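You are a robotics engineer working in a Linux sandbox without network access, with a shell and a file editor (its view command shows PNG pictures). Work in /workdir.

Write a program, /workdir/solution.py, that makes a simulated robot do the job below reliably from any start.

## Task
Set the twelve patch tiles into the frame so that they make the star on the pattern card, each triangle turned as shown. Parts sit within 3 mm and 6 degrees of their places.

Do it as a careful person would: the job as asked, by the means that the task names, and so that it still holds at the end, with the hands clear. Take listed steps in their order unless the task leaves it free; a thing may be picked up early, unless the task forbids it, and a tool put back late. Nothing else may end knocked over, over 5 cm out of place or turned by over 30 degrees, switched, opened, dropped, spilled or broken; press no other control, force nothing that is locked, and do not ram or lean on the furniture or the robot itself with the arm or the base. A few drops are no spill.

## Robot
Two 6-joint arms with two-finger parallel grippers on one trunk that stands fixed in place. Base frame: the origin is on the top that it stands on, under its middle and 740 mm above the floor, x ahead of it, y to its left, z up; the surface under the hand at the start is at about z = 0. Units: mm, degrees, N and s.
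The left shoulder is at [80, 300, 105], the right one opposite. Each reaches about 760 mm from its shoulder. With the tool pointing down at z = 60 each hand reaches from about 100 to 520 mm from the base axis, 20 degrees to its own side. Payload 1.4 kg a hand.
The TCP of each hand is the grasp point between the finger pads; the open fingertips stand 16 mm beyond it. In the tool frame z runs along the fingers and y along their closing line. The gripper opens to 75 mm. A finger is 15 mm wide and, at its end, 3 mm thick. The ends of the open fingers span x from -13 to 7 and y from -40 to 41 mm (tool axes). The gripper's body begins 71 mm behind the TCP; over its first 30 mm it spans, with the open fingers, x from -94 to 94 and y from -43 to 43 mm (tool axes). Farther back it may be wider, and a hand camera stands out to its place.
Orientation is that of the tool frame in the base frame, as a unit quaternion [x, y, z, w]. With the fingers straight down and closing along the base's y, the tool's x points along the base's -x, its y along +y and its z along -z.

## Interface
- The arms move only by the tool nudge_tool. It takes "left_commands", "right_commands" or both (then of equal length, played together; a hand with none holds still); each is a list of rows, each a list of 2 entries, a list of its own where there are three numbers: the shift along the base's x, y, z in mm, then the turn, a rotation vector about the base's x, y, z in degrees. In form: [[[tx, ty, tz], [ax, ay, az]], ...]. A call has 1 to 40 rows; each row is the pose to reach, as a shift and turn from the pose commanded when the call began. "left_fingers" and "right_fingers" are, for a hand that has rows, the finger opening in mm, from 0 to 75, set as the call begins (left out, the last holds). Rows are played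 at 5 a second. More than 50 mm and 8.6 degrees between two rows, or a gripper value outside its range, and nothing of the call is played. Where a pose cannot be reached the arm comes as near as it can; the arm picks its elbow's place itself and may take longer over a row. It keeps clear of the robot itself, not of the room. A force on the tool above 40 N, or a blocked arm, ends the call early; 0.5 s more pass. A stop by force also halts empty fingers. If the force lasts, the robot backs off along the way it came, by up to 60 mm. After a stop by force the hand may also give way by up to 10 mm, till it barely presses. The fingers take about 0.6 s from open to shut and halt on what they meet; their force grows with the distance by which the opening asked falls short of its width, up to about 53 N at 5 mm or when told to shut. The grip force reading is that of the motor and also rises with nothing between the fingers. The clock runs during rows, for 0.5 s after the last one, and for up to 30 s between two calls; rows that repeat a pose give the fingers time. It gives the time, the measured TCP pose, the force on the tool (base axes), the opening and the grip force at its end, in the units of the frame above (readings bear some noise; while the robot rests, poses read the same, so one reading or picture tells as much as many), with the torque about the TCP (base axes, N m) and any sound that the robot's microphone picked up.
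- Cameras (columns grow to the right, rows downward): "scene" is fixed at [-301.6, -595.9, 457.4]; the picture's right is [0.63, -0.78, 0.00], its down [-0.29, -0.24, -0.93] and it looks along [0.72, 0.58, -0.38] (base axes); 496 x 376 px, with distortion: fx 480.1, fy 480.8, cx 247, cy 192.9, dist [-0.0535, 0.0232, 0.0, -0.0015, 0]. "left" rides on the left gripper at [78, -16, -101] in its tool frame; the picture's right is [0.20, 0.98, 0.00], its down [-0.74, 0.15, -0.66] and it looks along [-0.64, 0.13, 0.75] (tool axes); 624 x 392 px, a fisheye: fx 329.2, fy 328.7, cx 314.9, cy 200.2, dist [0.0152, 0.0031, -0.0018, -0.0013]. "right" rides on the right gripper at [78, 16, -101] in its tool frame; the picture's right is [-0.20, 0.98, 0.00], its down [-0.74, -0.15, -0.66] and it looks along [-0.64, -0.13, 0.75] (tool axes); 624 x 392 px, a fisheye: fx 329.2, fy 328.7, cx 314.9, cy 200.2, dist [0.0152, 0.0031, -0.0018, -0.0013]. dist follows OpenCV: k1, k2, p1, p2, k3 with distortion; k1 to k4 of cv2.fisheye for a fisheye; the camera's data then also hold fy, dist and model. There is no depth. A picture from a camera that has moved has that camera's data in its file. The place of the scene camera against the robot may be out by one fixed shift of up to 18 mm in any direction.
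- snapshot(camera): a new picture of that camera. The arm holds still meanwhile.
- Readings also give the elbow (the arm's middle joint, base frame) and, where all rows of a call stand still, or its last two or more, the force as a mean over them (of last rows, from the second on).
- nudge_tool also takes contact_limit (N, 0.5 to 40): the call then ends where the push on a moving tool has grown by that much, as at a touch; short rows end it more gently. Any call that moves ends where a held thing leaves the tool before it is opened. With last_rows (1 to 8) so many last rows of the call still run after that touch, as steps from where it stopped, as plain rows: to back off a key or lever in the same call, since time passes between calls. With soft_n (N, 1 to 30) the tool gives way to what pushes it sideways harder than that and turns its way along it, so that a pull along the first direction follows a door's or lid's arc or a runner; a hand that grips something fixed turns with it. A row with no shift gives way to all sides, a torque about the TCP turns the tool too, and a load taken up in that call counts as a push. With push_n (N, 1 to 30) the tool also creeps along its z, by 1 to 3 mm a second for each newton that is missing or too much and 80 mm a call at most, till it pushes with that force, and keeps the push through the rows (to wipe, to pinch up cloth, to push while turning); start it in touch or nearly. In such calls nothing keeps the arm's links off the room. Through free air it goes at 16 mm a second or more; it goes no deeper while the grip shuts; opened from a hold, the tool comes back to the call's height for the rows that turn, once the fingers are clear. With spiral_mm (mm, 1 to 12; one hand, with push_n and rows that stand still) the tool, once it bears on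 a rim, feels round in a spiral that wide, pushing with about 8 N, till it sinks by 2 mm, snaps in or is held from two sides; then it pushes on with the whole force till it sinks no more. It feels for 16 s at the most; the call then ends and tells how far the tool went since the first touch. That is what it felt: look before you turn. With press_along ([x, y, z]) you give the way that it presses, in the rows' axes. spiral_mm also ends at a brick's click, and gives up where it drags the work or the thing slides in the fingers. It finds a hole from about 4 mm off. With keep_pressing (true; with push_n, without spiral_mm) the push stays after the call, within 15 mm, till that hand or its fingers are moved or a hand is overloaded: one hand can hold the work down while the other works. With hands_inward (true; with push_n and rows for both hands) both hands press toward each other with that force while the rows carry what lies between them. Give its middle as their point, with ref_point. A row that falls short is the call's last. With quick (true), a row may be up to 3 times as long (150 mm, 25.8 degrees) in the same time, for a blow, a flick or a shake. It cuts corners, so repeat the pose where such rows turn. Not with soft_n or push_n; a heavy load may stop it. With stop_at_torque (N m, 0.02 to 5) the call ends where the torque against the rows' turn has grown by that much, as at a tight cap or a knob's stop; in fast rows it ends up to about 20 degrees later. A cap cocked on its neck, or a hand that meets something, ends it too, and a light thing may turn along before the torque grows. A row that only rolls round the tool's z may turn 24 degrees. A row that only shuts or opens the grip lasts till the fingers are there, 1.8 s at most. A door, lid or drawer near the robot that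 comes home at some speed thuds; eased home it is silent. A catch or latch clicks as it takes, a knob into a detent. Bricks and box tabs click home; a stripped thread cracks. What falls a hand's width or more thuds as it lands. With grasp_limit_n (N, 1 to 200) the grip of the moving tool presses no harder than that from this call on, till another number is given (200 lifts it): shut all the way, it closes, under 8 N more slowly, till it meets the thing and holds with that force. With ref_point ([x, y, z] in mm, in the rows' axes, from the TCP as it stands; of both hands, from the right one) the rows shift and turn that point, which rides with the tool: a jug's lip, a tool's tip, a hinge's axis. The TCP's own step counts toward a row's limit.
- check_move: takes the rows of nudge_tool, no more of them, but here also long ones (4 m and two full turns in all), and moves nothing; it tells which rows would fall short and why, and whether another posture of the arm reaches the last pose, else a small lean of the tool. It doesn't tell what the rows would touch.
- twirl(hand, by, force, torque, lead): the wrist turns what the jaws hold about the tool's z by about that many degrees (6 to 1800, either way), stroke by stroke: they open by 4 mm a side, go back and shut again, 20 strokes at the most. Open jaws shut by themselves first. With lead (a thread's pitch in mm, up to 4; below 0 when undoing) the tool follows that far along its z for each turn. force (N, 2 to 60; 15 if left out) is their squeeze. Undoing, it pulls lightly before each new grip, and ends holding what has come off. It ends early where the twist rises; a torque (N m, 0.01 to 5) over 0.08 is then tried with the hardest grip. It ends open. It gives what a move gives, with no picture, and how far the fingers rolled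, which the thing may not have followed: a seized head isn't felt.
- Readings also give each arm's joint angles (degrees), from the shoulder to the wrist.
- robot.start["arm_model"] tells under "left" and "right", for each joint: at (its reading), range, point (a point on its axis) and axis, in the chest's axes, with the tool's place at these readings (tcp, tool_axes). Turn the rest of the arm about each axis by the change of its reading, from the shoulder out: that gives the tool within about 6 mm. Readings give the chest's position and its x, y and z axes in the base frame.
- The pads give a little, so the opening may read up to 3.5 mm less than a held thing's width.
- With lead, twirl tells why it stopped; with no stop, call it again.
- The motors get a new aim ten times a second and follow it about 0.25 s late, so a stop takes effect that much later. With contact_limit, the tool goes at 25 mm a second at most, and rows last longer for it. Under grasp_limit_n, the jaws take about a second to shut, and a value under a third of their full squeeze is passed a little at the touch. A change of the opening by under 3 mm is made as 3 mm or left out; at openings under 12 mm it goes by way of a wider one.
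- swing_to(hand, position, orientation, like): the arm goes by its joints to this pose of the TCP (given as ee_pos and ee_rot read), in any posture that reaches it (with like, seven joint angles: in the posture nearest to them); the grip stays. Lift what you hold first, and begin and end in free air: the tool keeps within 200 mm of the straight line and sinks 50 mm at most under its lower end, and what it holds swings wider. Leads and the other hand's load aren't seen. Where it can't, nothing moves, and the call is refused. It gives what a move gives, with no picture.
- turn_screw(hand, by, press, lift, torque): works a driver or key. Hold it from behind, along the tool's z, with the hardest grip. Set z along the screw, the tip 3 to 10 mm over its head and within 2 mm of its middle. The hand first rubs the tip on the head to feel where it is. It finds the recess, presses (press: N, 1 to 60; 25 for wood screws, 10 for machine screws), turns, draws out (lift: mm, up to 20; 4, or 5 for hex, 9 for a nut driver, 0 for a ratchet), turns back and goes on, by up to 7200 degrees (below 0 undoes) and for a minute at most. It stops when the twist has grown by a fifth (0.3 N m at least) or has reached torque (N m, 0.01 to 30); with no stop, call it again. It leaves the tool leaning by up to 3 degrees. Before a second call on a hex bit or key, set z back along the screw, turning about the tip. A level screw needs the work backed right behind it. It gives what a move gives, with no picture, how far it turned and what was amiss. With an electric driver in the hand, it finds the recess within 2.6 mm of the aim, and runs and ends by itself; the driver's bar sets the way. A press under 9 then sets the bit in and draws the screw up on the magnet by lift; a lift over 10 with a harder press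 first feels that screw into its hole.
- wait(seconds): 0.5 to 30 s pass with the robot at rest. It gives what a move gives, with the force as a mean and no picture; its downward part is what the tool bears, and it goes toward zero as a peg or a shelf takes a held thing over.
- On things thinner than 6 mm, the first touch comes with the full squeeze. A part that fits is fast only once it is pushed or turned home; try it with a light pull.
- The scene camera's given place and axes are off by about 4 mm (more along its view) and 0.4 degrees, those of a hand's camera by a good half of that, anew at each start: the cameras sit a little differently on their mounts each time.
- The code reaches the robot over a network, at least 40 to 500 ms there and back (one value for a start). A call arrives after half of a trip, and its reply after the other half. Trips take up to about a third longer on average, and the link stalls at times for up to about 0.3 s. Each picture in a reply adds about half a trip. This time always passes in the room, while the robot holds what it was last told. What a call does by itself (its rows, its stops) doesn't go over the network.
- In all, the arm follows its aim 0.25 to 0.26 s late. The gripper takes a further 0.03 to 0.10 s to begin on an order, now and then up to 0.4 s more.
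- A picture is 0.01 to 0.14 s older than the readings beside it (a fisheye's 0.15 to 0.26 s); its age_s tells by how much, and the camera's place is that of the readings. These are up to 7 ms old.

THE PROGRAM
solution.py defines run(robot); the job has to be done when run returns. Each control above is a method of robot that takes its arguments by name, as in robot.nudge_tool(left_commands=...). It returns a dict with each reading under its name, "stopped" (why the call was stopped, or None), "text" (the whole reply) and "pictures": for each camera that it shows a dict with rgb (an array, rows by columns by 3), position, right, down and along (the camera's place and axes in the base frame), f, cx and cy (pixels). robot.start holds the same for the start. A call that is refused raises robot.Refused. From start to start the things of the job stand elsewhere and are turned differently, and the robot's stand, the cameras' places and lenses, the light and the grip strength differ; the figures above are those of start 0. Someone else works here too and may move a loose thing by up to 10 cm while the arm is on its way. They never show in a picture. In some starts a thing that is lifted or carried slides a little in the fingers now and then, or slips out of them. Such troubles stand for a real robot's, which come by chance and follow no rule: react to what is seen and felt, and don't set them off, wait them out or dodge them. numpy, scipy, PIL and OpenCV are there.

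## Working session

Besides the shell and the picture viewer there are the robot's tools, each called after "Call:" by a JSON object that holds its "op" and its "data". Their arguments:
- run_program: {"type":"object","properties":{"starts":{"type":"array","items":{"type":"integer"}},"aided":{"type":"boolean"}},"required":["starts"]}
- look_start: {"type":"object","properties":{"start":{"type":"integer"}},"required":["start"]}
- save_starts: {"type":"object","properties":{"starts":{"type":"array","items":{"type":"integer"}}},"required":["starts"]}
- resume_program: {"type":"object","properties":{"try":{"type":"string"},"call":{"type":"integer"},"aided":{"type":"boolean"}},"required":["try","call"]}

Start 0 reads:
clock: 0.0
left_ee_pos: [398.9, 298.3, 124.5]
left_ee_rot: [-0.002, 1.0, -0.001, 0.002]
left_contact_force: [-1.1, -0.2, -0.3]
left_wrist_torque: [0.0, -0.01, 0.0]
left_gripper_width: 75.0
left_finger_force: 0.1
left_joint angles: [0.2, 24.7, 0.0, 74.4, 80.6, 89.9, 0.4]
left_elbow: [190.0, 299.9, 345.0]
right_ee_pos: [397.4, -298.1, 131.0]
right_ee_rot: [0.002, 1.0, 0.001, -0.001]
right_contact_force: [-0.8, 0.3, -0.8]
right_wrist_torque: [-0.01, -0.02, -0.02]
right_gripper_width: 75.0
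right_finger_force: 0.1
right_joint angles: [0.2, 24.9, 0.0, 72.8, 82.4, 89.9, 0.4]
right_elbow: [191.2, -299.9, 345.1]
chest position: [0.0, 0.0, 105.0]
chest axes: [[1.0, 0.0, 0.0], [0.0, 1.0, 0.0], [0.0, 0.0, 1.0]]
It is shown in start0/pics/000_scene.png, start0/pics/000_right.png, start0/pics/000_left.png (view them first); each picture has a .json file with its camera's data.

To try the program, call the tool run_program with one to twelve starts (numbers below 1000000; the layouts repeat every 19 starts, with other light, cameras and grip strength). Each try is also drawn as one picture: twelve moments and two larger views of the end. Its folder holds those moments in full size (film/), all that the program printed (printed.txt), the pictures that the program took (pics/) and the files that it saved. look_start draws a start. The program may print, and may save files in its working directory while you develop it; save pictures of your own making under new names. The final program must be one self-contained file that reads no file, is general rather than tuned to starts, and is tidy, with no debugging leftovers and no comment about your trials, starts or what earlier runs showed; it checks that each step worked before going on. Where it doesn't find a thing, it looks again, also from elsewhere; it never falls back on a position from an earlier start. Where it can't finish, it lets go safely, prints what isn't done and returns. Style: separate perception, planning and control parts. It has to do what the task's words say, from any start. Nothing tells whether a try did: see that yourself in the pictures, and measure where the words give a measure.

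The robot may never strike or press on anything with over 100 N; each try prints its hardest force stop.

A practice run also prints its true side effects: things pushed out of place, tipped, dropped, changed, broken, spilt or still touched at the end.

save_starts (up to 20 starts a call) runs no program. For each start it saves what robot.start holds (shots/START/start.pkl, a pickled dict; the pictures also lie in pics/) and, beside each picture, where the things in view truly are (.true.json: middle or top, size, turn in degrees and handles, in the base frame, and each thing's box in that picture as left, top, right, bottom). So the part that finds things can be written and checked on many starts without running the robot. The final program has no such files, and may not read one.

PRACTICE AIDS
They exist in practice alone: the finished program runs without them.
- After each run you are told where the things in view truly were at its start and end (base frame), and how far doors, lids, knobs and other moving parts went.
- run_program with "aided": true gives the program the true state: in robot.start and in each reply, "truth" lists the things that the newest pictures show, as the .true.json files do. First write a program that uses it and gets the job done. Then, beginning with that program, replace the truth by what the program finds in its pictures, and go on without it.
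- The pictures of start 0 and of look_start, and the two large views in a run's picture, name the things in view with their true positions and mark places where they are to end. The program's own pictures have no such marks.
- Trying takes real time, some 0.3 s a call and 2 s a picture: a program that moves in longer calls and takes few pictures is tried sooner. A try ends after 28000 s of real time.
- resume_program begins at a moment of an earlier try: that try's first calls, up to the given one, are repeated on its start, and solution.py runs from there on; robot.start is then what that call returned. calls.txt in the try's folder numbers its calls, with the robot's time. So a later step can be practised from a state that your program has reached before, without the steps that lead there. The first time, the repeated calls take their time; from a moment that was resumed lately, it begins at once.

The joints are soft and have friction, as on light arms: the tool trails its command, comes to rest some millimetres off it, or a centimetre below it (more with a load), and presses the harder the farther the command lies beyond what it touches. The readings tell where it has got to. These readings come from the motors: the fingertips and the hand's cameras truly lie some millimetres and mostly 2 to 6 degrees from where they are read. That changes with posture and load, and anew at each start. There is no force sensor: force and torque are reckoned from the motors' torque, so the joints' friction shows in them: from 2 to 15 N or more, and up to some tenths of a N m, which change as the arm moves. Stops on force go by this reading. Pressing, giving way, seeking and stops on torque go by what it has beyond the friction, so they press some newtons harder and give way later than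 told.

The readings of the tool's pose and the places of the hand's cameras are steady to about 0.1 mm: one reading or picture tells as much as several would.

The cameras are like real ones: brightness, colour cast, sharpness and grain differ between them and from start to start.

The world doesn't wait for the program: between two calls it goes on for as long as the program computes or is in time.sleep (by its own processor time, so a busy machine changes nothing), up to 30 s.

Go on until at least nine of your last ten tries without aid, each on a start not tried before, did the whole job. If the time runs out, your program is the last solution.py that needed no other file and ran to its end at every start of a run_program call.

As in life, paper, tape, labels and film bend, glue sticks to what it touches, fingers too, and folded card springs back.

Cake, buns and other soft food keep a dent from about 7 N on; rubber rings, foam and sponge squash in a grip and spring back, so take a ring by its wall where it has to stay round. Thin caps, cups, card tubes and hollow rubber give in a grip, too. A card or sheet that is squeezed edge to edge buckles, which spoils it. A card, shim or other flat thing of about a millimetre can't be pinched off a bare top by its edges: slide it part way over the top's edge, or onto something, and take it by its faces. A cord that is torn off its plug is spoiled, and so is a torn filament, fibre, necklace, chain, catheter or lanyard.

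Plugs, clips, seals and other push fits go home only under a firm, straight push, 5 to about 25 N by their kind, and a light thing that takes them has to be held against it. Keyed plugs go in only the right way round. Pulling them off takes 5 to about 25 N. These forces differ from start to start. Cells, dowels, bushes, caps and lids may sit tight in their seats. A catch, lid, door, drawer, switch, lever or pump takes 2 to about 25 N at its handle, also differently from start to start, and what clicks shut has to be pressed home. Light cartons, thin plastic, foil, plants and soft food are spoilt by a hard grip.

```bash
cd /workdir && ls -laR . | head -50 && cat start0/pics/*.json && nproc && free -g && python3 -c "import cv2, scipy, numpy; print(cv2.__version__, scipy.__version__, numpy.__version__)"
```

```text
.:
total 16
drwxr-xr-x  4 agent agent 4096 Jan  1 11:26 .
drwxr-xr-x 22 root  root  4096 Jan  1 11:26 ..
drwxr-xr-x  2 agent agent 4096 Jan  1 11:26 pics
drwxr-xr-x  3 agent agent 4096 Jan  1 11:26 start0

./pics:
total 8
drwxr-xr-x 2 agent agent 4096 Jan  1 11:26 .
drwxr-xr-x 4 agent agent 4096 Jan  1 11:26 ..

./start0:
total 12
drwxr-xr-x 3 agent agent 4096 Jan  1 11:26 .
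drwxr-xr-x 4 agent agent 4096 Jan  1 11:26 ..
drwxr-xr-x 2 agent agent 4096 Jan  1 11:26 pics

./start0/pics:
total 980
drwxr-xr-x 2 agent agent   4096 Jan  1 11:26 .
drwxr-xr-x 3 agent agent   4096 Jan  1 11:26 ..
-rw-r--r-- 1 agent agent    271 Jan  1  1970 000_left.json
-rw-r--r-- 1 agent agent 333648 Jan  1  1970 000_left.png
-rw-r--r-- 1 agent agent    273 Jan  1  1970 000_right.json
-rw-r--r-- 1 agent agent 345953 Jan  1  1970 000_right.png
-rw-r--r-- 1 agent agent    273 Jan  1  1970 000_scene.json
-rw-r--r-- 1 agent agent 295351 Jan  1  1970 000_scene.png
{"position": [320.4, 281.8, 224.7], "right": [-0.2058, 0.9786, -0.0021], "down": [0.7351, 0.156, 0.6598], "along": [0.646, 0.1343, -0.7514], "f": 329.2, "cx": 314.9, "cy": 200.2, "fy": 328.7, "dist": [0.0152, 0.0031, -0.0018, -0.0013], "model": "fisheye", "age_s": 0.236}{"position": [318.8, -281.2, 231.6], "right": [0.2066, 0.9785, 0.0034], "down": [0.7385, -0.1582, 0.6555], "along": [0.6419, -0.133, -0.7552], "f": 329.2, "cx": 314.9, "cy": 200.2, "fy": 328.7, "dist": [0.0152, 0.0031, -0.0018, -0.0013], "model": "fisheye", "age_s": 0.201}{"position": [-301.6, -595.9, 457.4], "right": [0.6314, -0.7754, 0.0], "down": [-0.2926, -0.2382, -0.9261], "along": [0.7181, 0.5848, -0.3773], "f": 480.1, "cx": 247.0, "cy": 192.9, "fy": 480.8, "dist": [-0.0535, 0.0232, 0.0, -0.0015, 0], "model": "radial", "age_s": 0.105}2
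               total        used        free      shared  buff/cache   available
Mem:               3           0           3           0           0           3
Swap:              0           0           0
4.12.0 1.16.1 2.3.5
```

View /workdir/start0/pics/000_scene.png

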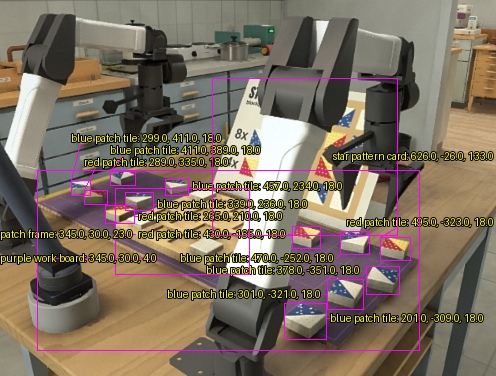

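View /workdir/start0/pics/000_right.png

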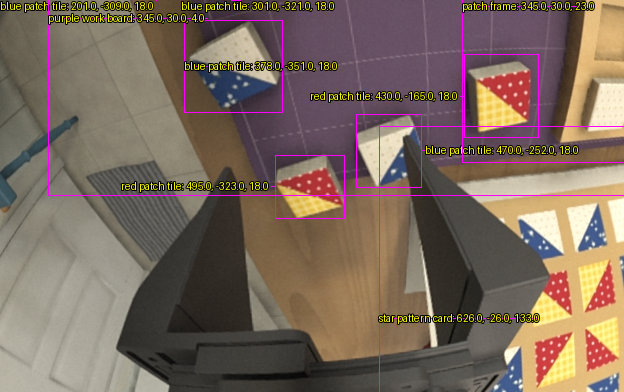

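View /workdir/start0/pics/000_left.png

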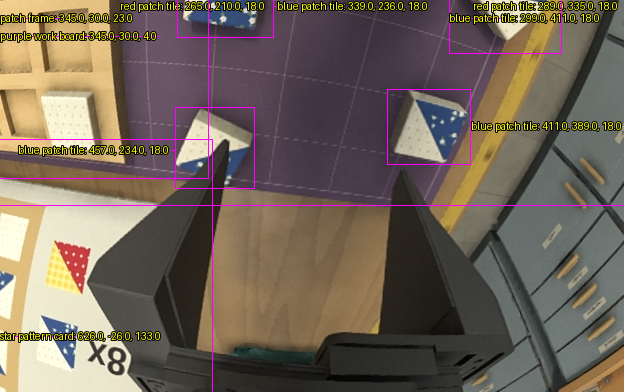

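Call:
{"op": "save_starts", "data": {"starts": [0,1,2,3,4,5,6,7,8,9,10,11,12,13,14,15,16,17,18]}}

```text
shots/0: start.pkl, pics/000_scene.true.json, pics/000_right.true.json, pics/000_left.true.json
shots/1: start.pkl, pics/000_scene.true.json, pics/000_right.true.json, pics/000_left.true.json
shots/2: start.pkl, pics/000_scene.true.json, pics/000_right.true.json, pics/000_left.true.json
shots/3: start.pkl, pics/000_scene.true.json, pics/000_right.true.json, pics/000_left.true.json
shots/4: start.pkl, pics/000_scene.true.json, pics/000_right.true.json, pics/000_left.true.json
shots/5: start.pkl, pics/000_scene.true.json, pics/000_right.true.json, pics/000_left.true.json
shots/6: start.pkl, pics/000_scene.true.json, pics/000_right.true.json, pics/000_left.true.json
shots/7: start.pkl, pics/000_scene.true.json, pics/000_right.true.json, pics/000_left.true.json
shots/8: start.pkl, pics/000_scene.true.json, pics/000_right.true.json, pics/000_left.true.json
shots/9: start.pkl, pics/000_scene.true.json, pics/000_right.true.json, pics/000_left.true.json
shots/10: start.pkl, pics/000_scene.true.json, pics/000_right.true.json, pics/000_left.true.json
shots/11: start.pkl, pics/000_scene.true.json, pics/000_right.true.json, pics/000_left.true.json
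shots/12: start.pkl, pics/000_scene.true.json, pics/000_right.true.json, pics/000_left.true.json
shots/13: start.pkl, pics/000_scene.true.json, pics/000_right.true.json, pics/000_left.true.json
shots/14: start.pkl, pics/000_scene.true.json, pics/000_right.true.json, pics/000_left.true.json
shots/15: start.pkl, pics/000_scene.true.json, pics/000_right.true.json, pics/000_left.true.json
shots/16: start.pkl, pics/000_scene.true.json, pics/000_right.true.json, pics/000_left.true.json
shots/17: start.pkl, pics/000_scene.true.json, pics/000_right.true.json, pics/000_left.true.json
shots/18: start.pkl, pics/000_scene.true.json, pics/000_right.true.json, pics/000_left.true.json
```

Call:
{"op": "look_start", "data": {"start": 1}}

```text
clock: 0.0
left_ee_pos: [399.3, 297.6, 123.6]
left_ee_rot: [-0.001, 1.0, -0.002, 0.002]
left_contact_force: [-0.2, -0.5, -0.6]
left_wrist_torque: [0.02, 0.0, 0.0]
left_gripper_width: 75.0
left_finger_force: 0.1
left_joint angles: [0.3, 24.8, 0.0, 74.6, 80.4, 89.8, 0.3]
left_elbow: [191.1, 299.1, 345.2]
right_ee_pos: [397.4, -298.1, 130.9]
right_ee_rot: [0.002, 1.0, 0.001, -0.001]
right_contact_force: [-1.0, -0.4, -0.2]
right_wrist_torque: [0.02, 0.02, 0.0]
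right_gripper_width: 75.0
right_finger_force: 0.1
right_joint angles: [0.2, 24.9, 0.0, 72.7, 82.5, 89.9, 0.4]
right_elbow: [190.9, -300.1, 343.8]
chest position: [0.1, -0.1, 105.1]
chest axes: [[1.0, 0.0, 0.0], [0.0, 1.0, 0.0], [0.0, 0.0, 1.0]]
pictures: runs/002_start1/pics/000_scene.png, runs/002_start1/pics/000_right.png, runs/002_start1/pics/000_left.png
```

```bash
cd /workdir && ls -R shots/0 runs && python3 - <<'E'
import pickle, json
s=pickle.load(open('shots/0/start.pkl','rb'))
for k,v in s.items():
    if k=='pictures':
        for c,p in v.items():
            print(c,{kk:(vv if kk!='rgb' else vv.shape) for kk,vv in p.items()})
    else: print(k,repr(v))
print(open('shots/0/pics/000_scene.true.json').read())
E
```

```text
runs:
002_start1

runs/002_start1:
pics

runs/002_start1/pics:
000_left.json
000_left.png
000_right.json
000_right.png
000_scene.json
000_scene.png

shots/0:
pics
start.pkl

shots/0/pics:
000_left.json
000_left.png
000_left.true.json
000_right.json
000_right.png
000_right.true.json
000_scene.json
000_scene.png
000_scene.true.json
stopped None
text 'clock: 0.0\nleft_ee_pos: [398.9, 298.3, 124.5]\nleft_ee_rot: [-0.002, 1.0, -0.001, 0.002]\nleft_contact_force: [-1.1, -0.2, -0.3]\nleft_wrist_torque: [0.0, -0.01, 0.0]\nleft_gripper_width: 75.0\nleft_finger_force: 0.1\nleft_joint angles: [0.2, 24.7, 0.0, 74.4, 80.6, 89.9, 0.4]\nleft_elbow: [190.0, 299.9, 345.0]\nright_ee_pos: [397.4, -298.1, 131.0]\nright_ee_rot: [0.002, 1.0, 0.001, -0.001]\nright_contact_force: [-0.8, 0.3, -0.8]\nright_wrist_torque: [-0.01, -0.02, -0.02]\nright_gripper_width: 75.0\nright_finger_force: 0.1\nright_joint angles: [0.2, 24.9, 0.0, 72.8, 82.4, 89.9, 0.4]\nright_elbow: [191.2, -299.9, 345.1]\nchest position: [0.0, 0.0, 105.0]\nchest axes: [[1.0, 0.0, 0.0], [0.0, 1.0, 0.0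], [0.0, 0.0, 1.0]]'
clock 0.0
left_ee_pos [398.9, 298.3, 124.5]
left_ee_rot [-0.002, 1.0, -0.001, 0.002]
left_contact_force [-1.1, -0.2, -0.3]
left_wrist_torque [0.0, -0.01, 0.0]
left_gripper_width 75.0
left_finger_force 0.1
left_joint angles [0.2, 24.7, 0.0, 74.4, 80.6, 89.9, 0.4]
left_elbow [190.0, 299.9, 345.0]
right_ee_pos [397.4, -298.1, 131.0]
right_ee_rot [0.002, 1.0, 0.001, -0.001]
right_contact_force [-0.8, 0.3, -0.8]
right_wrist_torque [-0.01, -0.02, -0.02]
right_gripper_width 75.0
right_finger_force 0.1
right_joint angles [0.2, 24.9, 0.0, 72.8, 82.4, 89.9, 0.4]
right_elbow [191.2, -299.9, 345.1]
chest position [0.0, 0.0, 105.0]
chest axes [[1.0, 0.0, 0.0], [0.0, 1.0, 0.0], [0.0, 0.0, 1.0]]
scene {'position': array([-301.6, -595.9,  457.4]), 'right': array([ 0.6314, -0.7754,  0.    ]), 'down': array([-0.2926, -0.2382, -0.9261]), 'along': array([ 0.7181,  0.5848, -0.3773]), 'f': 480.1, 'cx': 247.0, 'cy': 192.9, 'fy': 480.8, 'dist': array([-0.0535,  0.0232,  0.    , -0.0015,  0.    ]), 'model': 'radial', 'age_s': 0.105, 'rgb': (376, 496, 3)}
right {'position': array([ 318.8, -281.2,  231.6]), 'right': array([0.2066, 0.9785, 0.0034]), 'down': array([ 0.7385, -0.1582,  0.6555]), 'along': array([ 0.6419, -0.133 , -0.7552]), 'f': 329.2, 'cx': 314.9, 'cy': 200.2, 'fy': 328.7, 'dist': array([ 0.0152,  0.0031, -0.0018, -0.0013]), 'model': 'fisheye', 'age_s': 0.201, 'rgb': (392, 624, 3)}
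left {'position': array([320.4, 281.8, 224.7]), 'right': array([-0.2058,  0.9786, -0.0021]), 'down': array([0.7351, 0.156 , 0.6598]), 'along': array([ 0.646 ,  0.1343, -0.7514]), 'f': 329.2, 'cx': 314.9, 'cy': 200.2, 'fy': 328.7, 'dist': array([ 0.0152,  0.0031, -0.0018, -0.0013]), 'model': 'fisheye', 'age_s': 0.236, 'rgb': (392, 624, 3)}
arm_model {'left': {'at': [0.21, 24.74, 0.0, 74.4, 80.65, 89.86, 0.4], 'range': [[-148.0, 173.0], [-88.0, 118.0], [0.0, 0.0], [2.0, 175.0], [-88.0, 88.0], [2.0, 178.0], [-118.0, 118.0]], 'point': [[60.0, 300.0, -40.9], [80.0, 299.9, 0.0], [80.0, 299.9, 0.0], [190.5, 299.5, 239.8], [441.9, 298.6, 260.1], [481.7, 298.5, 186.2], [442.3, 298.5, 150.8]], 'axis': [[0.0, 0.0, -1.0], [0.0036, 1.0, 0.0], [0.0, 0.0, 0.0], [0.0036, 1.0, 0.0], [0.0036, 1.0, 0.0], [1.0, -0.0036, 0.0036], [-0.0036, 0.0025, 1.0]], 'slides': [False, False, False, False, False, False, False], 'tcp': [398.8, 298.1, 19.6], 'tool_axes': [[-1.0, -0.0033, -0.0036], [-0.0033, 1.0, -0.0025], [0.0036, -0.0025, -1.0]]}, 'right': {'at': [0.17, 24.88, 0.0, 72.83, 82.4, 89.85, 0.38], 'range': [[-148.0, 173.0], [-88.0, 118.0], [0.0, 0.0], [2.0, 175.0], [-88.0, 88.0], [2.0, 178.0], [-118.0, 118.0]], 'point': [[60.0, -300.0, -40.9], [80.0, -299.9, 0.0], [80.0, -299.9, 0.0], [191.1, -299.6, 239.5], [441.9, -298.8, 266.1], [481.3, -298.7, 192.1], [441.7, -298.8, 156.8]], 'axis': [[0.0, 0.0, 1.0], [-0.003, 1.0, 0.0], [0.0, 0.0, 0.0], [-0.003, 1.0, 0.0], [-0.003, 1.0, 0.0], [-1.0, -0.003, 0.0018], [-0.0018, 0.0026, -1.0]], 'slides': [False, False, False, False, False, False, False], 'tcp': [397.5, -298.3, 25.9], 'tool_axes': [[-1.0, 0.0036, 0.0019], [0.0036, 1.0, 0.0026], [-0.0018, 0.0026, -1.0]]}}
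{"time_s": 0.0, "things": [{"name": "red patch tile", "centre": [430.0, -165.0, 18.0], "size": [45.0, 45.0, 19.0], "yaw": -83.0, "tilt": 0, "foot_top_z": [8.0, 27.0], "box": [292, 226, 320, 248]}, {"name": "blue patch tile", "centre": [470.0, -252.0, 18.0], "size": [45.0, 45.0, 19.0], "yaw": -166.0, "tilt": 0, "foot_top_z": [8.0, 27.0], "box": [340, 231, 369, 254]}, {"name": "blue patch tile", "centre": [457.0, 234.0, 18.0], "size": [45.0, 45.0, 19.0], "yaw": 158.0, "tilt": 0, "foot_top_z": [8.0, 27.0], "box": [165, 179, 188, 195]}, {"name": "red patch tile", "centre": [265.0, 210.0, 18.0], "size": [45.0, 45.0, 19.0], "yaw": -176.0, "tilt": 0, "foot_top_z": [8.0, 27.0], "box": [105, 205, 134, 223]}, {"name": "blue patch tile", "centre": [339.0, 236.0, 18.0], "size": [45.0, 45.0, 19.0], "yaw": 176.0, "tilt": 0, "foot_top_z": [8.0, 27.0], "box": [125, 192, 153, 210]}, {"name": "blue patch tile", "centre": [301.0, -321.0, 18.0], "size": [45.0, 45.0, 19.0], "yaw": -81.0, "tilt": 0, "foot_top_z": [8.0, 27.0], "box": [327, 279, 363, 309]}, {"name": "red patch tile", "centre": [289.0, 335.0, 18.0], "size": [45.0, 45.0, 19.0], "yaw": 135.0, "tilt": 0, "foot_top_z": [8.0, 27.0], "box": [84, 190, 107, 204]}, {"name": "blue patch tile", "centre": [378.0, -351.0, 18.0], "size": [45.0, 45.0, 19.0], "yaw": 102.0, "tilt": 0, "foot_top_z": [8.0, 27.0], "box": [366, 266, 399, 294]}, {"name": "blue patch tile", "centre": [201.0, -309.0, 18.0], "size": [45.0, 45.0, 19.0], "yaw": 178.0, "tilt": 0, "foot_top_z": [8.0, 27.0], "box": [284, 303, 326, 339]}, {"name": "red patch tile", "centre": [495.0, -323.0, 18.0], "size": [45.0, 45.0, 19.0], "yaw": -80.0, "tilt": 0, "foot_top_z": [8.0, 27.0], "box": [380, 237, 410, 260]}, {"name": "blue patch tile", "centre": [411.0, 389.0, 18.0], "size": [45.0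, 45.0, 19.0], "yaw": -91.0, "tilt": 0, "foot_top_z": [8.0, 27.0], "box": [110, 171, 135, 185]}, {"name": "blue patch tile", "centre": [299.0, 411.0, 18.0], "size": [45.0, 45.0, 19.0], "yaw": -31.0, "tilt": 0, "foot_top_z": [8.0, 27.0], "box": [71, 180, 90, 195]}, {"name": "patch frame", "centre": [345.0, 30.0, 23.0], "size": [260.0, 260.0, 29.0], "yaw": -90.0, "tilt": 0, "foot_top_z": [8.0, 37.0], "box": [115, 188, 249, 274]}, {"name": "purple work board", "centre": [345.0, 30.0, 4.0], "size": [800.0, 310.0, 8.0], "yaw": -90.0, "tilt": 0, "foot_top_z": [0.0, 8.0], "box": [37, 170, 419, 350]}, {"name": "star pattern card", "centre": [626.0, -26.0, 133.0], "size": [420.0, 193.0, 265.0], "yaw": -91.0, "tilt": 0, "foot_top_z": [0.0, 265.0], "box": [212, 78, 397, 235]}]}
```

```bash
cd /workdir && python3 - <<'E'
import pickle, json, numpy as np, cv2
for i in range(19):
    T={}
    for c in ['scene','left','right']:
        for t in json.load(open(f'shots/{i}/pics/000_{c}.true.json'))['things']:
            T[(t['name'],tuple(t['centre']))]=t
    print('start',i, len(T))
    for k,t in T.items():
        if 'tile' not in t['name']: print('   ',t['name'],t['centre'],t['size'],t['yaw'], [ (kk,t[kk]) for kk in t if kk not in('name','centre','size','yaw','box','tilt')])
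    print('    ',sorted([(t['name'][0],int(t['centre'][0]),int(t['centre'][1]),int(t['yaw'])) for t in T.values() if 'tile' in t['name']],key=lambda a:a[2]), set(tuple(t['size']) for t in T.values() if 'tile' in t['name']))
ims=[]
for i in range(19):
    s=pickle.load(open(f'shots/{i}/start.pkl','rb'))
    ims.append(s['pictures']['scene']['rgb'])
ims.append(ims[0]*0)
for k in range(2):
    sub=ims[k*10:k*10+10]+[ims[-1]]*2
    m=np.vstack([np.hstack(sub[r*4:r*4+4]) for r in range(3)])
    cv2.imwrite(f'/tmp/m{k}.png',m[:,:,::-1])
E
```

```text
start 0 15
    patch frame [345.0, 30.0, 23.0] [260.0, 260.0, 29.0] -90.0 [('foot_top_z', [8.0, 37.0])]
    purple work board [345.0, 30.0, 4.0] [800.0, 310.0, 8.0] -90.0 [('foot_top_z', [0.0, 8.0])]
    star pattern card [626.0, -26.0, 133.0] [420.0, 193.0, 265.0] -91.0 [('foot_top_z', [0.0, 265.0])]
     [('b', 378, -351, 102), ('r', 495, -323, -80), ('b', 301, -321, -81), ('b', 201, -309, 178), ('b', 470, -252, -166), ('r', 430, -165, -83), ('r', 265, 210, -176), ('b', 457, 234, 158), ('b', 339, 236, 176), ('r', 289, 335, 135), ('b', 411, 389, -91), ('b', 299, 411, -31)] {(45.0, 45.0, 19.0)}
start 1 16
    teal work board [300.0, -315.0, -118.0] [130.0, 300.0, 8.0] -90.0 [('foot_top_z', [-122.0, -114.0])]
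    patch frame [345.0, 30.0, 23.0] [260.0, 260.0, 29.0] -90.0 [('foot_top_z', [8.0, 37.0])]
    purple work board [345.0, 30.0, 4.0] [800.0, 310.0, 8.0] -90.0 [('foot_top_z', [0.0, 8.0])]
    star pattern card [625.0, 37.0, 133.0] [420.0, 193.0, 265.0] -93.0 [('foot_top_z', [0.0, 265.0])]
     [('b', 391, -342, -162), ('r', 304, -323, 88), ('b', 186, -303, 93), ('b', 490, -275, 142), ('b', 208, -181, -41), ('r', 433, -177, -27), ('b', 409, 210, 55), ('b', 324, 213, -18), ('b', 250, 225, -91), ('b', 183, 269, 102), ('r', 466, 319, 158), ('r', 321, 391, 14)] {(45.0, 45.0, 19.0)}
start 2 16
    teal work board [300.0, -315.0, -118.0] [130.0, 300.0, 8.0] -90.0 [('foot_top_z', [-122.0, -114.0])]
    patch frame [345.0, 30.0, 23.0] [260.0, 260.0, 29.0] -90.0 [('foot_top_z', [8.0, 37.0])]
    purple work board [345.0, 30.0, 4.0] [800.0, 310.0, 8.0] -90.0 [('foot_top_z', [0.0, 8.0])]
    star pattern card [631.0, 34.0, 133.0] [420.0, 193.0, 265.0] -91.0 [('foot_top_z', [0.0, 265.0])]
     [('r', 424, -324, -91), ('b', 487, -315, 97), ('b', 316, -289, -9), ('b', 217, -264, 61), ('b', 232, -185, 36), ('r', 401, -171, -47), ('r', 185, 215, 2), ('b', 430, 225, -179), ('b', 298, 235, 91), ('b', 324, 361, -76), ('b', 242, 394, -75), ('r', 481, 397, 125)] {(45.0, 45.0, 19.0)}
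start 3 16
    pin box [345.0, -415.0, -105.0] [58.0, 38.0, 17.0] -96.0 [('foot_top_z', [-114.0, -97.0])]
    patch frame [295.0, -70.0, 23.0] [260.0, 260.0, 29.0] -90.0 [('foot_top_z', [8.0, 37.0])]
    purple work board [295.0, -70.0, 4.0] [800.0, 310.0, 8.0] -90.0 [('foot_top_z', [0.0, 8.0])]
    round tape measure [250.0, -410.0, -105.0] [50.0, 50.0, 18.0] -50.0 [('foot_top_z', [-114.0, -96.0])]
     [('b', 352, -446, 27), ('b', 437, -396, 132), ('b', 233, -389, -68), ('b', 306, -353, 155), ('r', 435, -249, 115), ('r', 170, -238, -97), ('b', 380, 125, -179), ('b', 192, 158, -46), ('r', 364, 240, -105), ('b', 202, 267, -8), ('b', 282, 294, 58), ('r', 442, 297, 78)] {(45.0, 45.0, 19.0)}
start 4 15
    patch frame [295.0, 30.0, 23.0] [260.0, 260.0, 29.0] -90.0 [('foot_top_z', [8.0, 37.0])]
    purple work board [295.0, 30.0, 4.0] [800.0, 310.0, 8.0] -90.0 [('foot_top_z', [0.0, 8.0])]
    star pattern card [571.0, -12.0, 133.0] [420.0, 193.0, 265.0] -89.0 [('foot_top_z', [0.0, 265.0])]
     [('b', 170, -345, -83), ('b', 455, -275, 124), ('r', 302, -263, 108), ('r', 380, -165, -83), ('b', 170, -143, -106), ('b', 279, -142, -83), ('b', 393, 220, 166), ('b', 182, 289, -114), ('r', 453, 333, -28), ('b', 276, 357, -20), ('r', 205, 360, 75), ('b', 381, 407, -153)] {(45.0, 45.0, 19.0)}
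start 5 16
    label feeder [331.0, 260.0, -84.0] [120.0, 118.0, 75.0] -90.0 [('foot_top_z', [-122.0, -47.0])]
    patch frame [345.0, -70.0, 23.0] [260.0, 260.0, 29.0] -90.0 [('foot_top_z', [8.0, 37.0])]
    purple work board [345.0, -70.0, 4.0] [800.0, 310.0, 8.0] -90.0 [('foot_top_z', [0.0, 8.0])]
    star pattern card [641.0, -94.0, 133.0] [420.0, 193.0, 265.0] -90.0 [('foot_top_z', [0.0, 265.0])]
     [('b', 391, -444, 71), ('b', 225, -420, -61), ('b', 497, -389, -124), ('r', 361, -329, 15), ('b', 241, -281, -38), ('r', 478, -257, 29), ('b', 449, 107, -94), ('b', 319, 109, -69), ('b', 250, 125, -91), ('b', 268, 211, -174), ('r', 380, 234, 23), ('r', 261, 295, 34)] {(45.0, 45.0, 19.0)}
start 6 16
    pin box [345.0, -365.0, -105.0] [58.0, 38.0, 17.0] -96.0 [('foot_top_z', [-114.0, -97.0])]
    round tape measure [250.0, -360.0, -105.0] [50.0, 50.0, 18.0] -50.0 [('foot_top_z', [-114.0, -96.0])]
    teal work board [250.0, -365.0, -118.0] [130.0, 300.0, 8.0] -90.0 [('foot_top_z', [-122.0, -114.0])]
    patch frame [295.0, -20.0, 23.0] [260.0, 260.0, 29.0] -90.0 [('foot_top_z', [8.0, 37.0])]
     [('r', 360, -398, 14), ('b', 172, -394, 150), ('b', 431, -379, 96), ('b', 274, -286, 67), ('b', 414, -280, -137), ('r', 394, -199, 78), ('b', 381, 185, -179), ('b', 291, 212, -103), ('r', 342, 284, -87), ('r', 460, 299, 111), ('b', 243, 323, -88), ('b', 387, 350, 77)] {(45.0, 45.0, 19.0)}
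start 7 16
    label feeder [281.0, 310.0, -84.0] [120.0, 118.0, 75.0] -90.0 [('foot_top_z', [-122.0, -47.0])]
    patch frame [295.0, -20.0, 23.0] [260.0, 260.0, 29.0] -90.0 [('foot_top_z', [8.0, 37.0])]
    purple work board [295.0, -20.0, 4.0] [800.0, 310.0, 8.0] -90.0 [('foot_top_z', [0.0, 8.0])]
    star pattern card [594.0, 3.0, 133.0] [420.0, 193.0, 265.0] -83.0 [('foot_top_z', [0.0, 265.0])]
     [('b', 231, -396, -113), ('r', 383, -384, 174), ('b', 428, -299, -68), ('b', 324, -296, 113), ('b', 180, -239, -3), ('r', 404, -210, 46), ('b', 350, 153, -173), ('b', 224, 180, 99), ('b', 281, 280, 35), ('r', 452, 293, 124), ('b', 372, 304, 13), ('r', 208, 355, 99)] {(45.0, 45.0, 19.0)}
start 8 16
    label feeder [331.0, 310.0, -84.0] [120.0, 118.0, 75.0] -90.0 [('foot_top_z', [-122.0, -47.0])]
    patch frame [345.0, -20.0, 23.0] [260.0, 260.0, 29.0] -90.0 [('foot_top_z', [8.0, 37.0])]
    purple work board [345.0, -20.0, 4.0] [800.0, 310.0, 8.0] -90.0 [('foot_top_z', [0.0, 8.0])]
    star pattern card [640.0, -32.0, 133.0] [420.0, 193.0, 265.0] -90.0 [('foot_top_z', [0.0, 265.0])]
     [('b', 363, -379, 162), ('b', 247, -376, 61), ('b', 463, -367, -49), ('r', 218, -283, -156), ('b', 300, -235, -162), ('r', 467, -227, -101), ('b', 340, 175, -173), ('b', 442, 194, -11), ('b', 280, 253, 107), ('r', 260, 324, 98), ('r', 341, 345, 78), ('b', 445, 359, 11)] {(45.0, 45.0, 19.0)}
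start 9 16
    label feeder [281.0, 310.0, -84.0] [120.0, 118.0, 75.0] -90.0 [('foot_top_z', [-122.0, -47.0])]
    patch frame [295.0, -20.0, 23.0] [260.0, 260.0, 29.0] -90.0 [('foot_top_z', [8.0, 37.0])]
    purple work board [295.0, -20.0, 4.0] [800.0, 310.0, 8.0] -90.0 [('foot_top_z', [0.0, 8.0])]
    star pattern card [582.0, -23.0, 133.0] [420.0, 193.0, 265.0] -91.0 [('foot_top_z', [0.0, 265.0])]
     [('b', 274, -370, -78), ('b', 194, -355, 91), ('b', 373, -281, 111), ('b', 453, -278, -173), ('r', 212, -213, 69), ('r', 384, -195, -56), ('b', 424, 154, 26), ('b', 283, 175, 108), ('b', 165, 192, -25), ('r', 461, 295, -126), ('r', 213, 329, -37), ('b', 340, 343, 73)] {(45.0, 45.0, 19.0)}
start 10 16
    label feeder [331.0, 310.0, -84.0] [120.0, 118.0, 75.0] -90.0 [('foot_top_z', [-122.0, -47.0])]
    patch frame [345.0, -20.0, 23.0] [260.0, 260.0, 29.0] -90.0 [('foot_top_z', [8.0, 37.0])]
    purple work board [345.0, -20.0, 4.0] [800.0, 310.0, 8.0] -90.0 [('foot_top_z', [0.0, 8.0])]
    star pattern card [631.0, 70.0, 133.0] [420.0, 193.0, 265.0] -93.0 [('foot_top_z', [0.0, 265.0])]
     [('r', 324, -388, -83), ('b', 209, -370, 81), ('b', 370, -293, 150), ('r', 467, -223, -9), ('b', 179, -218, 25), ('b', 348, -211, -180), ('b', 441, 151, 97), ('b', 322, 194, 39), ('b', 186, 195, 25), ('b', 463, 287, 23), ('r', 284, 330, 79), ('r', 401, 362, 104)] {(45.0, 45.0, 19.0)}
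start 11 16
    label feeder [331.0, 260.0, -84.0] [120.0, 118.0, 75.0] -90.0 [('foot_top_z', [-122.0, -47.0])]
    patch frame [345.0, -70.0, 23.0] [260.0, 260.0, 29.0] -90.0 [('foot_top_z', [8.0, 37.0])]
    purple work board [345.0, -70.0, 4.0] [800.0, 310.0, 8.0] -90.0 [('foot_top_z', [0.0, 8.0])]
    star pattern card [640.0, -67.0, 133.0] [420.0, 193.0, 265.0] -91.0 [('foot_top_z', [0.0, 265.0])]
     [('b', 458, -438, 52), ('r', 343, -397, 72), ('b', 186, -393, -35), ('b', 233, -282, 139), ('r', 430, -265, -83), ('b', 309, -252, 168), ('b', 486, 105, 13), ('b', 185, 131, 66), ('r', 250, 213, -4), ('r', 411, 255, -108), ('b', 323, 259, 128), ('b', 494, 300, 70)] {(45.0, 45.0, 19.0)}
start 12 16
    label feeder [331.0, 360.0, -84.0] [120.0, 118.0, 75.0] -90.0 [('foot_top_z', [-122.0, -47.0])]
    patch frame [345.0, 30.0, 23.0] [260.0, 260.0, 29.0] -90.0 [('foot_top_z', [8.0, 37.0])]
    purple work board [345.0, 30.0, 4.0] [800.0, 310.0, 8.0] -90.0 [('foot_top_z', [0.0, 8.0])]
    star pattern card [629.0, 8.0, 133.0] [420.0, 193.0, 265.0] -93.0 [('foot_top_z', [0.0, 265.0])]
     [('b', 211, -334, 174), ('b', 408, -320, -143), ('r', 330, -288, -140), ('b', 216, -228, -173), ('b', 315, -192, -82), ('r', 467, -151, -72), ('b', 209, 212, 81), ('b', 430, 225, -179), ('b', 340, 225, -173), ('r', 449, 293, -29), ('r', 258, 347, 123), ('b', 390, 377, -136)] {(45.0, 45.0, 19.0)}
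start 13 16
    label feeder [331.0, 260.0, -84.0] [120.0, 118.0, 75.0] -90.0 [('foot_top_z', [-122.0, -47.0])]
    patch frame [345.0, -70.0, 23.0] [260.0, 260.0, 29.0] -90.0 [('foot_top_z', [8.0, 37.0])]
    purple work board [345.0, -70.0, 4.0] [800.0, 310.0, 8.0] -90.0 [('foot_top_z', [0.0, 8.0])]
    star pattern card [641.0, -116.0, 133.0] [420.0, 193.0, 265.0] -92.0 [('foot_top_z', [0.0, 265.0])]
    grooved post [371.0, 304.0, -278.0] [32.0, 36.0, 68.0] -82.0 [('foot_top_z', [-312.0, -244.0])]
     [('r', 509, -458, 129), ('b', 214, -438, -64), ('b', 316, -341, 164), ('r', 417, -285, 109), ('b', 185, -256, 139), ('b', 324, -245, -89), ('b', 447, 146, -3), ('b', 349, 161, 0), ('b', 280, 222, -171), ('r', 447, 247, 68), ('r', 304, 297, -39)] {(45.0, 45.0, 19.0)}
start 14 16
    teal work board [300.0, -315.0, -118.0] [130.0, 300.0, 8.0] -90.0 [('foot_top_z', [-122.0, -114.0])]
    patch frame [345.0, 30.0, 23.0] [260.0, 260.0, 29.0] -90.0 [('foot_top_z', [8.0, 37.0])]
    purple work board [345.0, 30.0, 4.0] [800.0, 310.0, 8.0] -90.0 [('foot_top_z', [0.0, 8.0])]
    star pattern card [642.0, 43.0, 133.0] [420.0, 193.0, 265.0] -93.0 [('foot_top_z', [0.0, 265.0])]
     [('r', 368, -339, 77), ('b', 443, -325, 114), ('b', 283, -251, -50), ('b', 409, -192, 90), ('r', 489, -190, -74), ('b', 301, -152, -114), ('b', 468, 211, -11), ('b', 250, 225, -94), ('r', 360, 237, -41), ('r', 477, 374, 68), ('b', 322, 385, 13), ('b', 393, 388, -143)] {(45.0, 45.0, 19.0)}
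start 15 16
    label feeder [331.0, 260.0, -84.0] [120.0, 118.0, 75.0] -90.0 [('foot_top_z', [-122.0, -47.0])]
    patch frame [345.0, -70.0, 23.0] [260.0, 260.0, 29.0] -90.0 [('foot_top_z', [8.0, 37.0])]
    purple work board [345.0, -70.0, 4.0] [800.0, 310.0, 8.0] -90.0 [('foot_top_z', [0.0, 8.0])]
    star pattern card [631.0, -93.0, 133.0] [420.0, 193.0, 265.0] -86.0 [('foot_top_z', [0.0, 265.0])]
    grooved post [371.0, 304.0, -278.0] [32.0, 36.0, 68.0] -82.0 [('foot_top_z', [-312.0, -244.0])]
     [('r', 422, -439, -25), ('b', 508, -405, 37), ('b', 313, -380, 49), ('b', 199, -376, 48), ('r', 467, -245, -154), ('b', 272, -239, -4), ('b', 458, 138, 134), ('b', 364, 162, 7), ('r', 252, 231, 89), ('r', 469, 249, -15), ('b', 372, 309, 151)] {(45.0, 45.0, 19.0)}
start 16 15
    star pattern card [566.0, 88.0, 133.0] [420.0, 193.0, 265.0] -90.0 [('foot_top_z', [0.0, 265.0])]
    teal work board [250.0, -315.0, -118.0] [130.0, 300.0, 8.0] -90.0 [('foot_top_z', [-122.0, -114.0])]
    patch frame [295.0, 30.0, 23.0] [260.0, 260.0, 29.0] -90.0 [('foot_top_z', [8.0, 37.0])]
    purple work board [295.0, 30.0, 4.0] [800.0, 310.0, 8.0] -90.0 [('foot_top_z', [0.0, 8.0])]
     [('b', 350, -337, -170), ('b', 235, -331, -141), ('r', 425, -297, 106), ('r', 437, -176, 167), ('b', 281, -150, 94), ('b', 271, 224, 22), ('b', 361, 229, 49), ('b', 189, 249, -91), ('b', 226, 319, 169), ('r', 338, 365, 48), ('r', 423, 403, 65)] {(45.0, 45.0, 19.0)}
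start 17 16
    label feeder [331.0, 360.0, -84.0] [120.0, 118.0, 75.0] -90.0 [('foot_top_z', [-122.0, -47.0])]
    patch frame [345.0, 30.0, 23.0] [260.0, 260.0, 29.0] -90.0 [('foot_top_z', [8.0, 37.0])]
    purple work board [345.0, 30.0, 4.0] [800.0, 310.0, 8.0] -90.0 [('foot_top_z', [0.0, 8.0])]
    star pattern card [638.0, 61.0, 133.0] [420.0, 193.0, 265.0] -94.0 [('foot_top_z', [0.0, 265.0])]
     [('b', 459, -288, 19), ('b', 248, -287, -79), ('r', 327, -252, 58), ('r', 455, -173, 150), ('b', 250, -165, -96), ('b', 343, -143, 28), ('b', 302, 207, 13), ('b', 375, 224, 31), ('r', 183, 239, -63), ('r', 408, 292, -2), ('b', 252, 361, 48), ('b', 382, 376, 158)] {(45.0, 45.0, 19.0)}
start 18 16
    label feeder [331.0, 260.0, -84.0] [120.0, 118.0, 75.0] -90.0 [('foot_top_z', [-122.0, -47.0])]
    patch frame [345.0, -70.0, 23.0] [260.0, 260.0, 29.0] -90.0 [('foot_top_z', [8.0, 37.0])]
    purple work board [345.0, -70.0, 4.0] [800.0, 310.0, 8.0] -90.0 [('foot_top_z', [0.0, 8.0])]
    star pattern card [635.0, -70.0, 133.0] [420.0, 193.0, 265.0] -90.0 [('foot_top_z', [0.0, 265.0])]
     [('b', 359, -431, -175), ('b', 466, -427, -19), ('b', 198, -350, -143), ('b', 292, -266, -79), ('r', 222, -256, -2), ('r', 488, -251, 27), ('b', 449, 123, 158), ('b', 184, 136, -95), ('b', 359, 155, 131), ('r', 272, 176, 42), ('r', 478, 297, 59), ('b', 349, 305, -146)] {(45.0, 45.0, 19.0)}
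```

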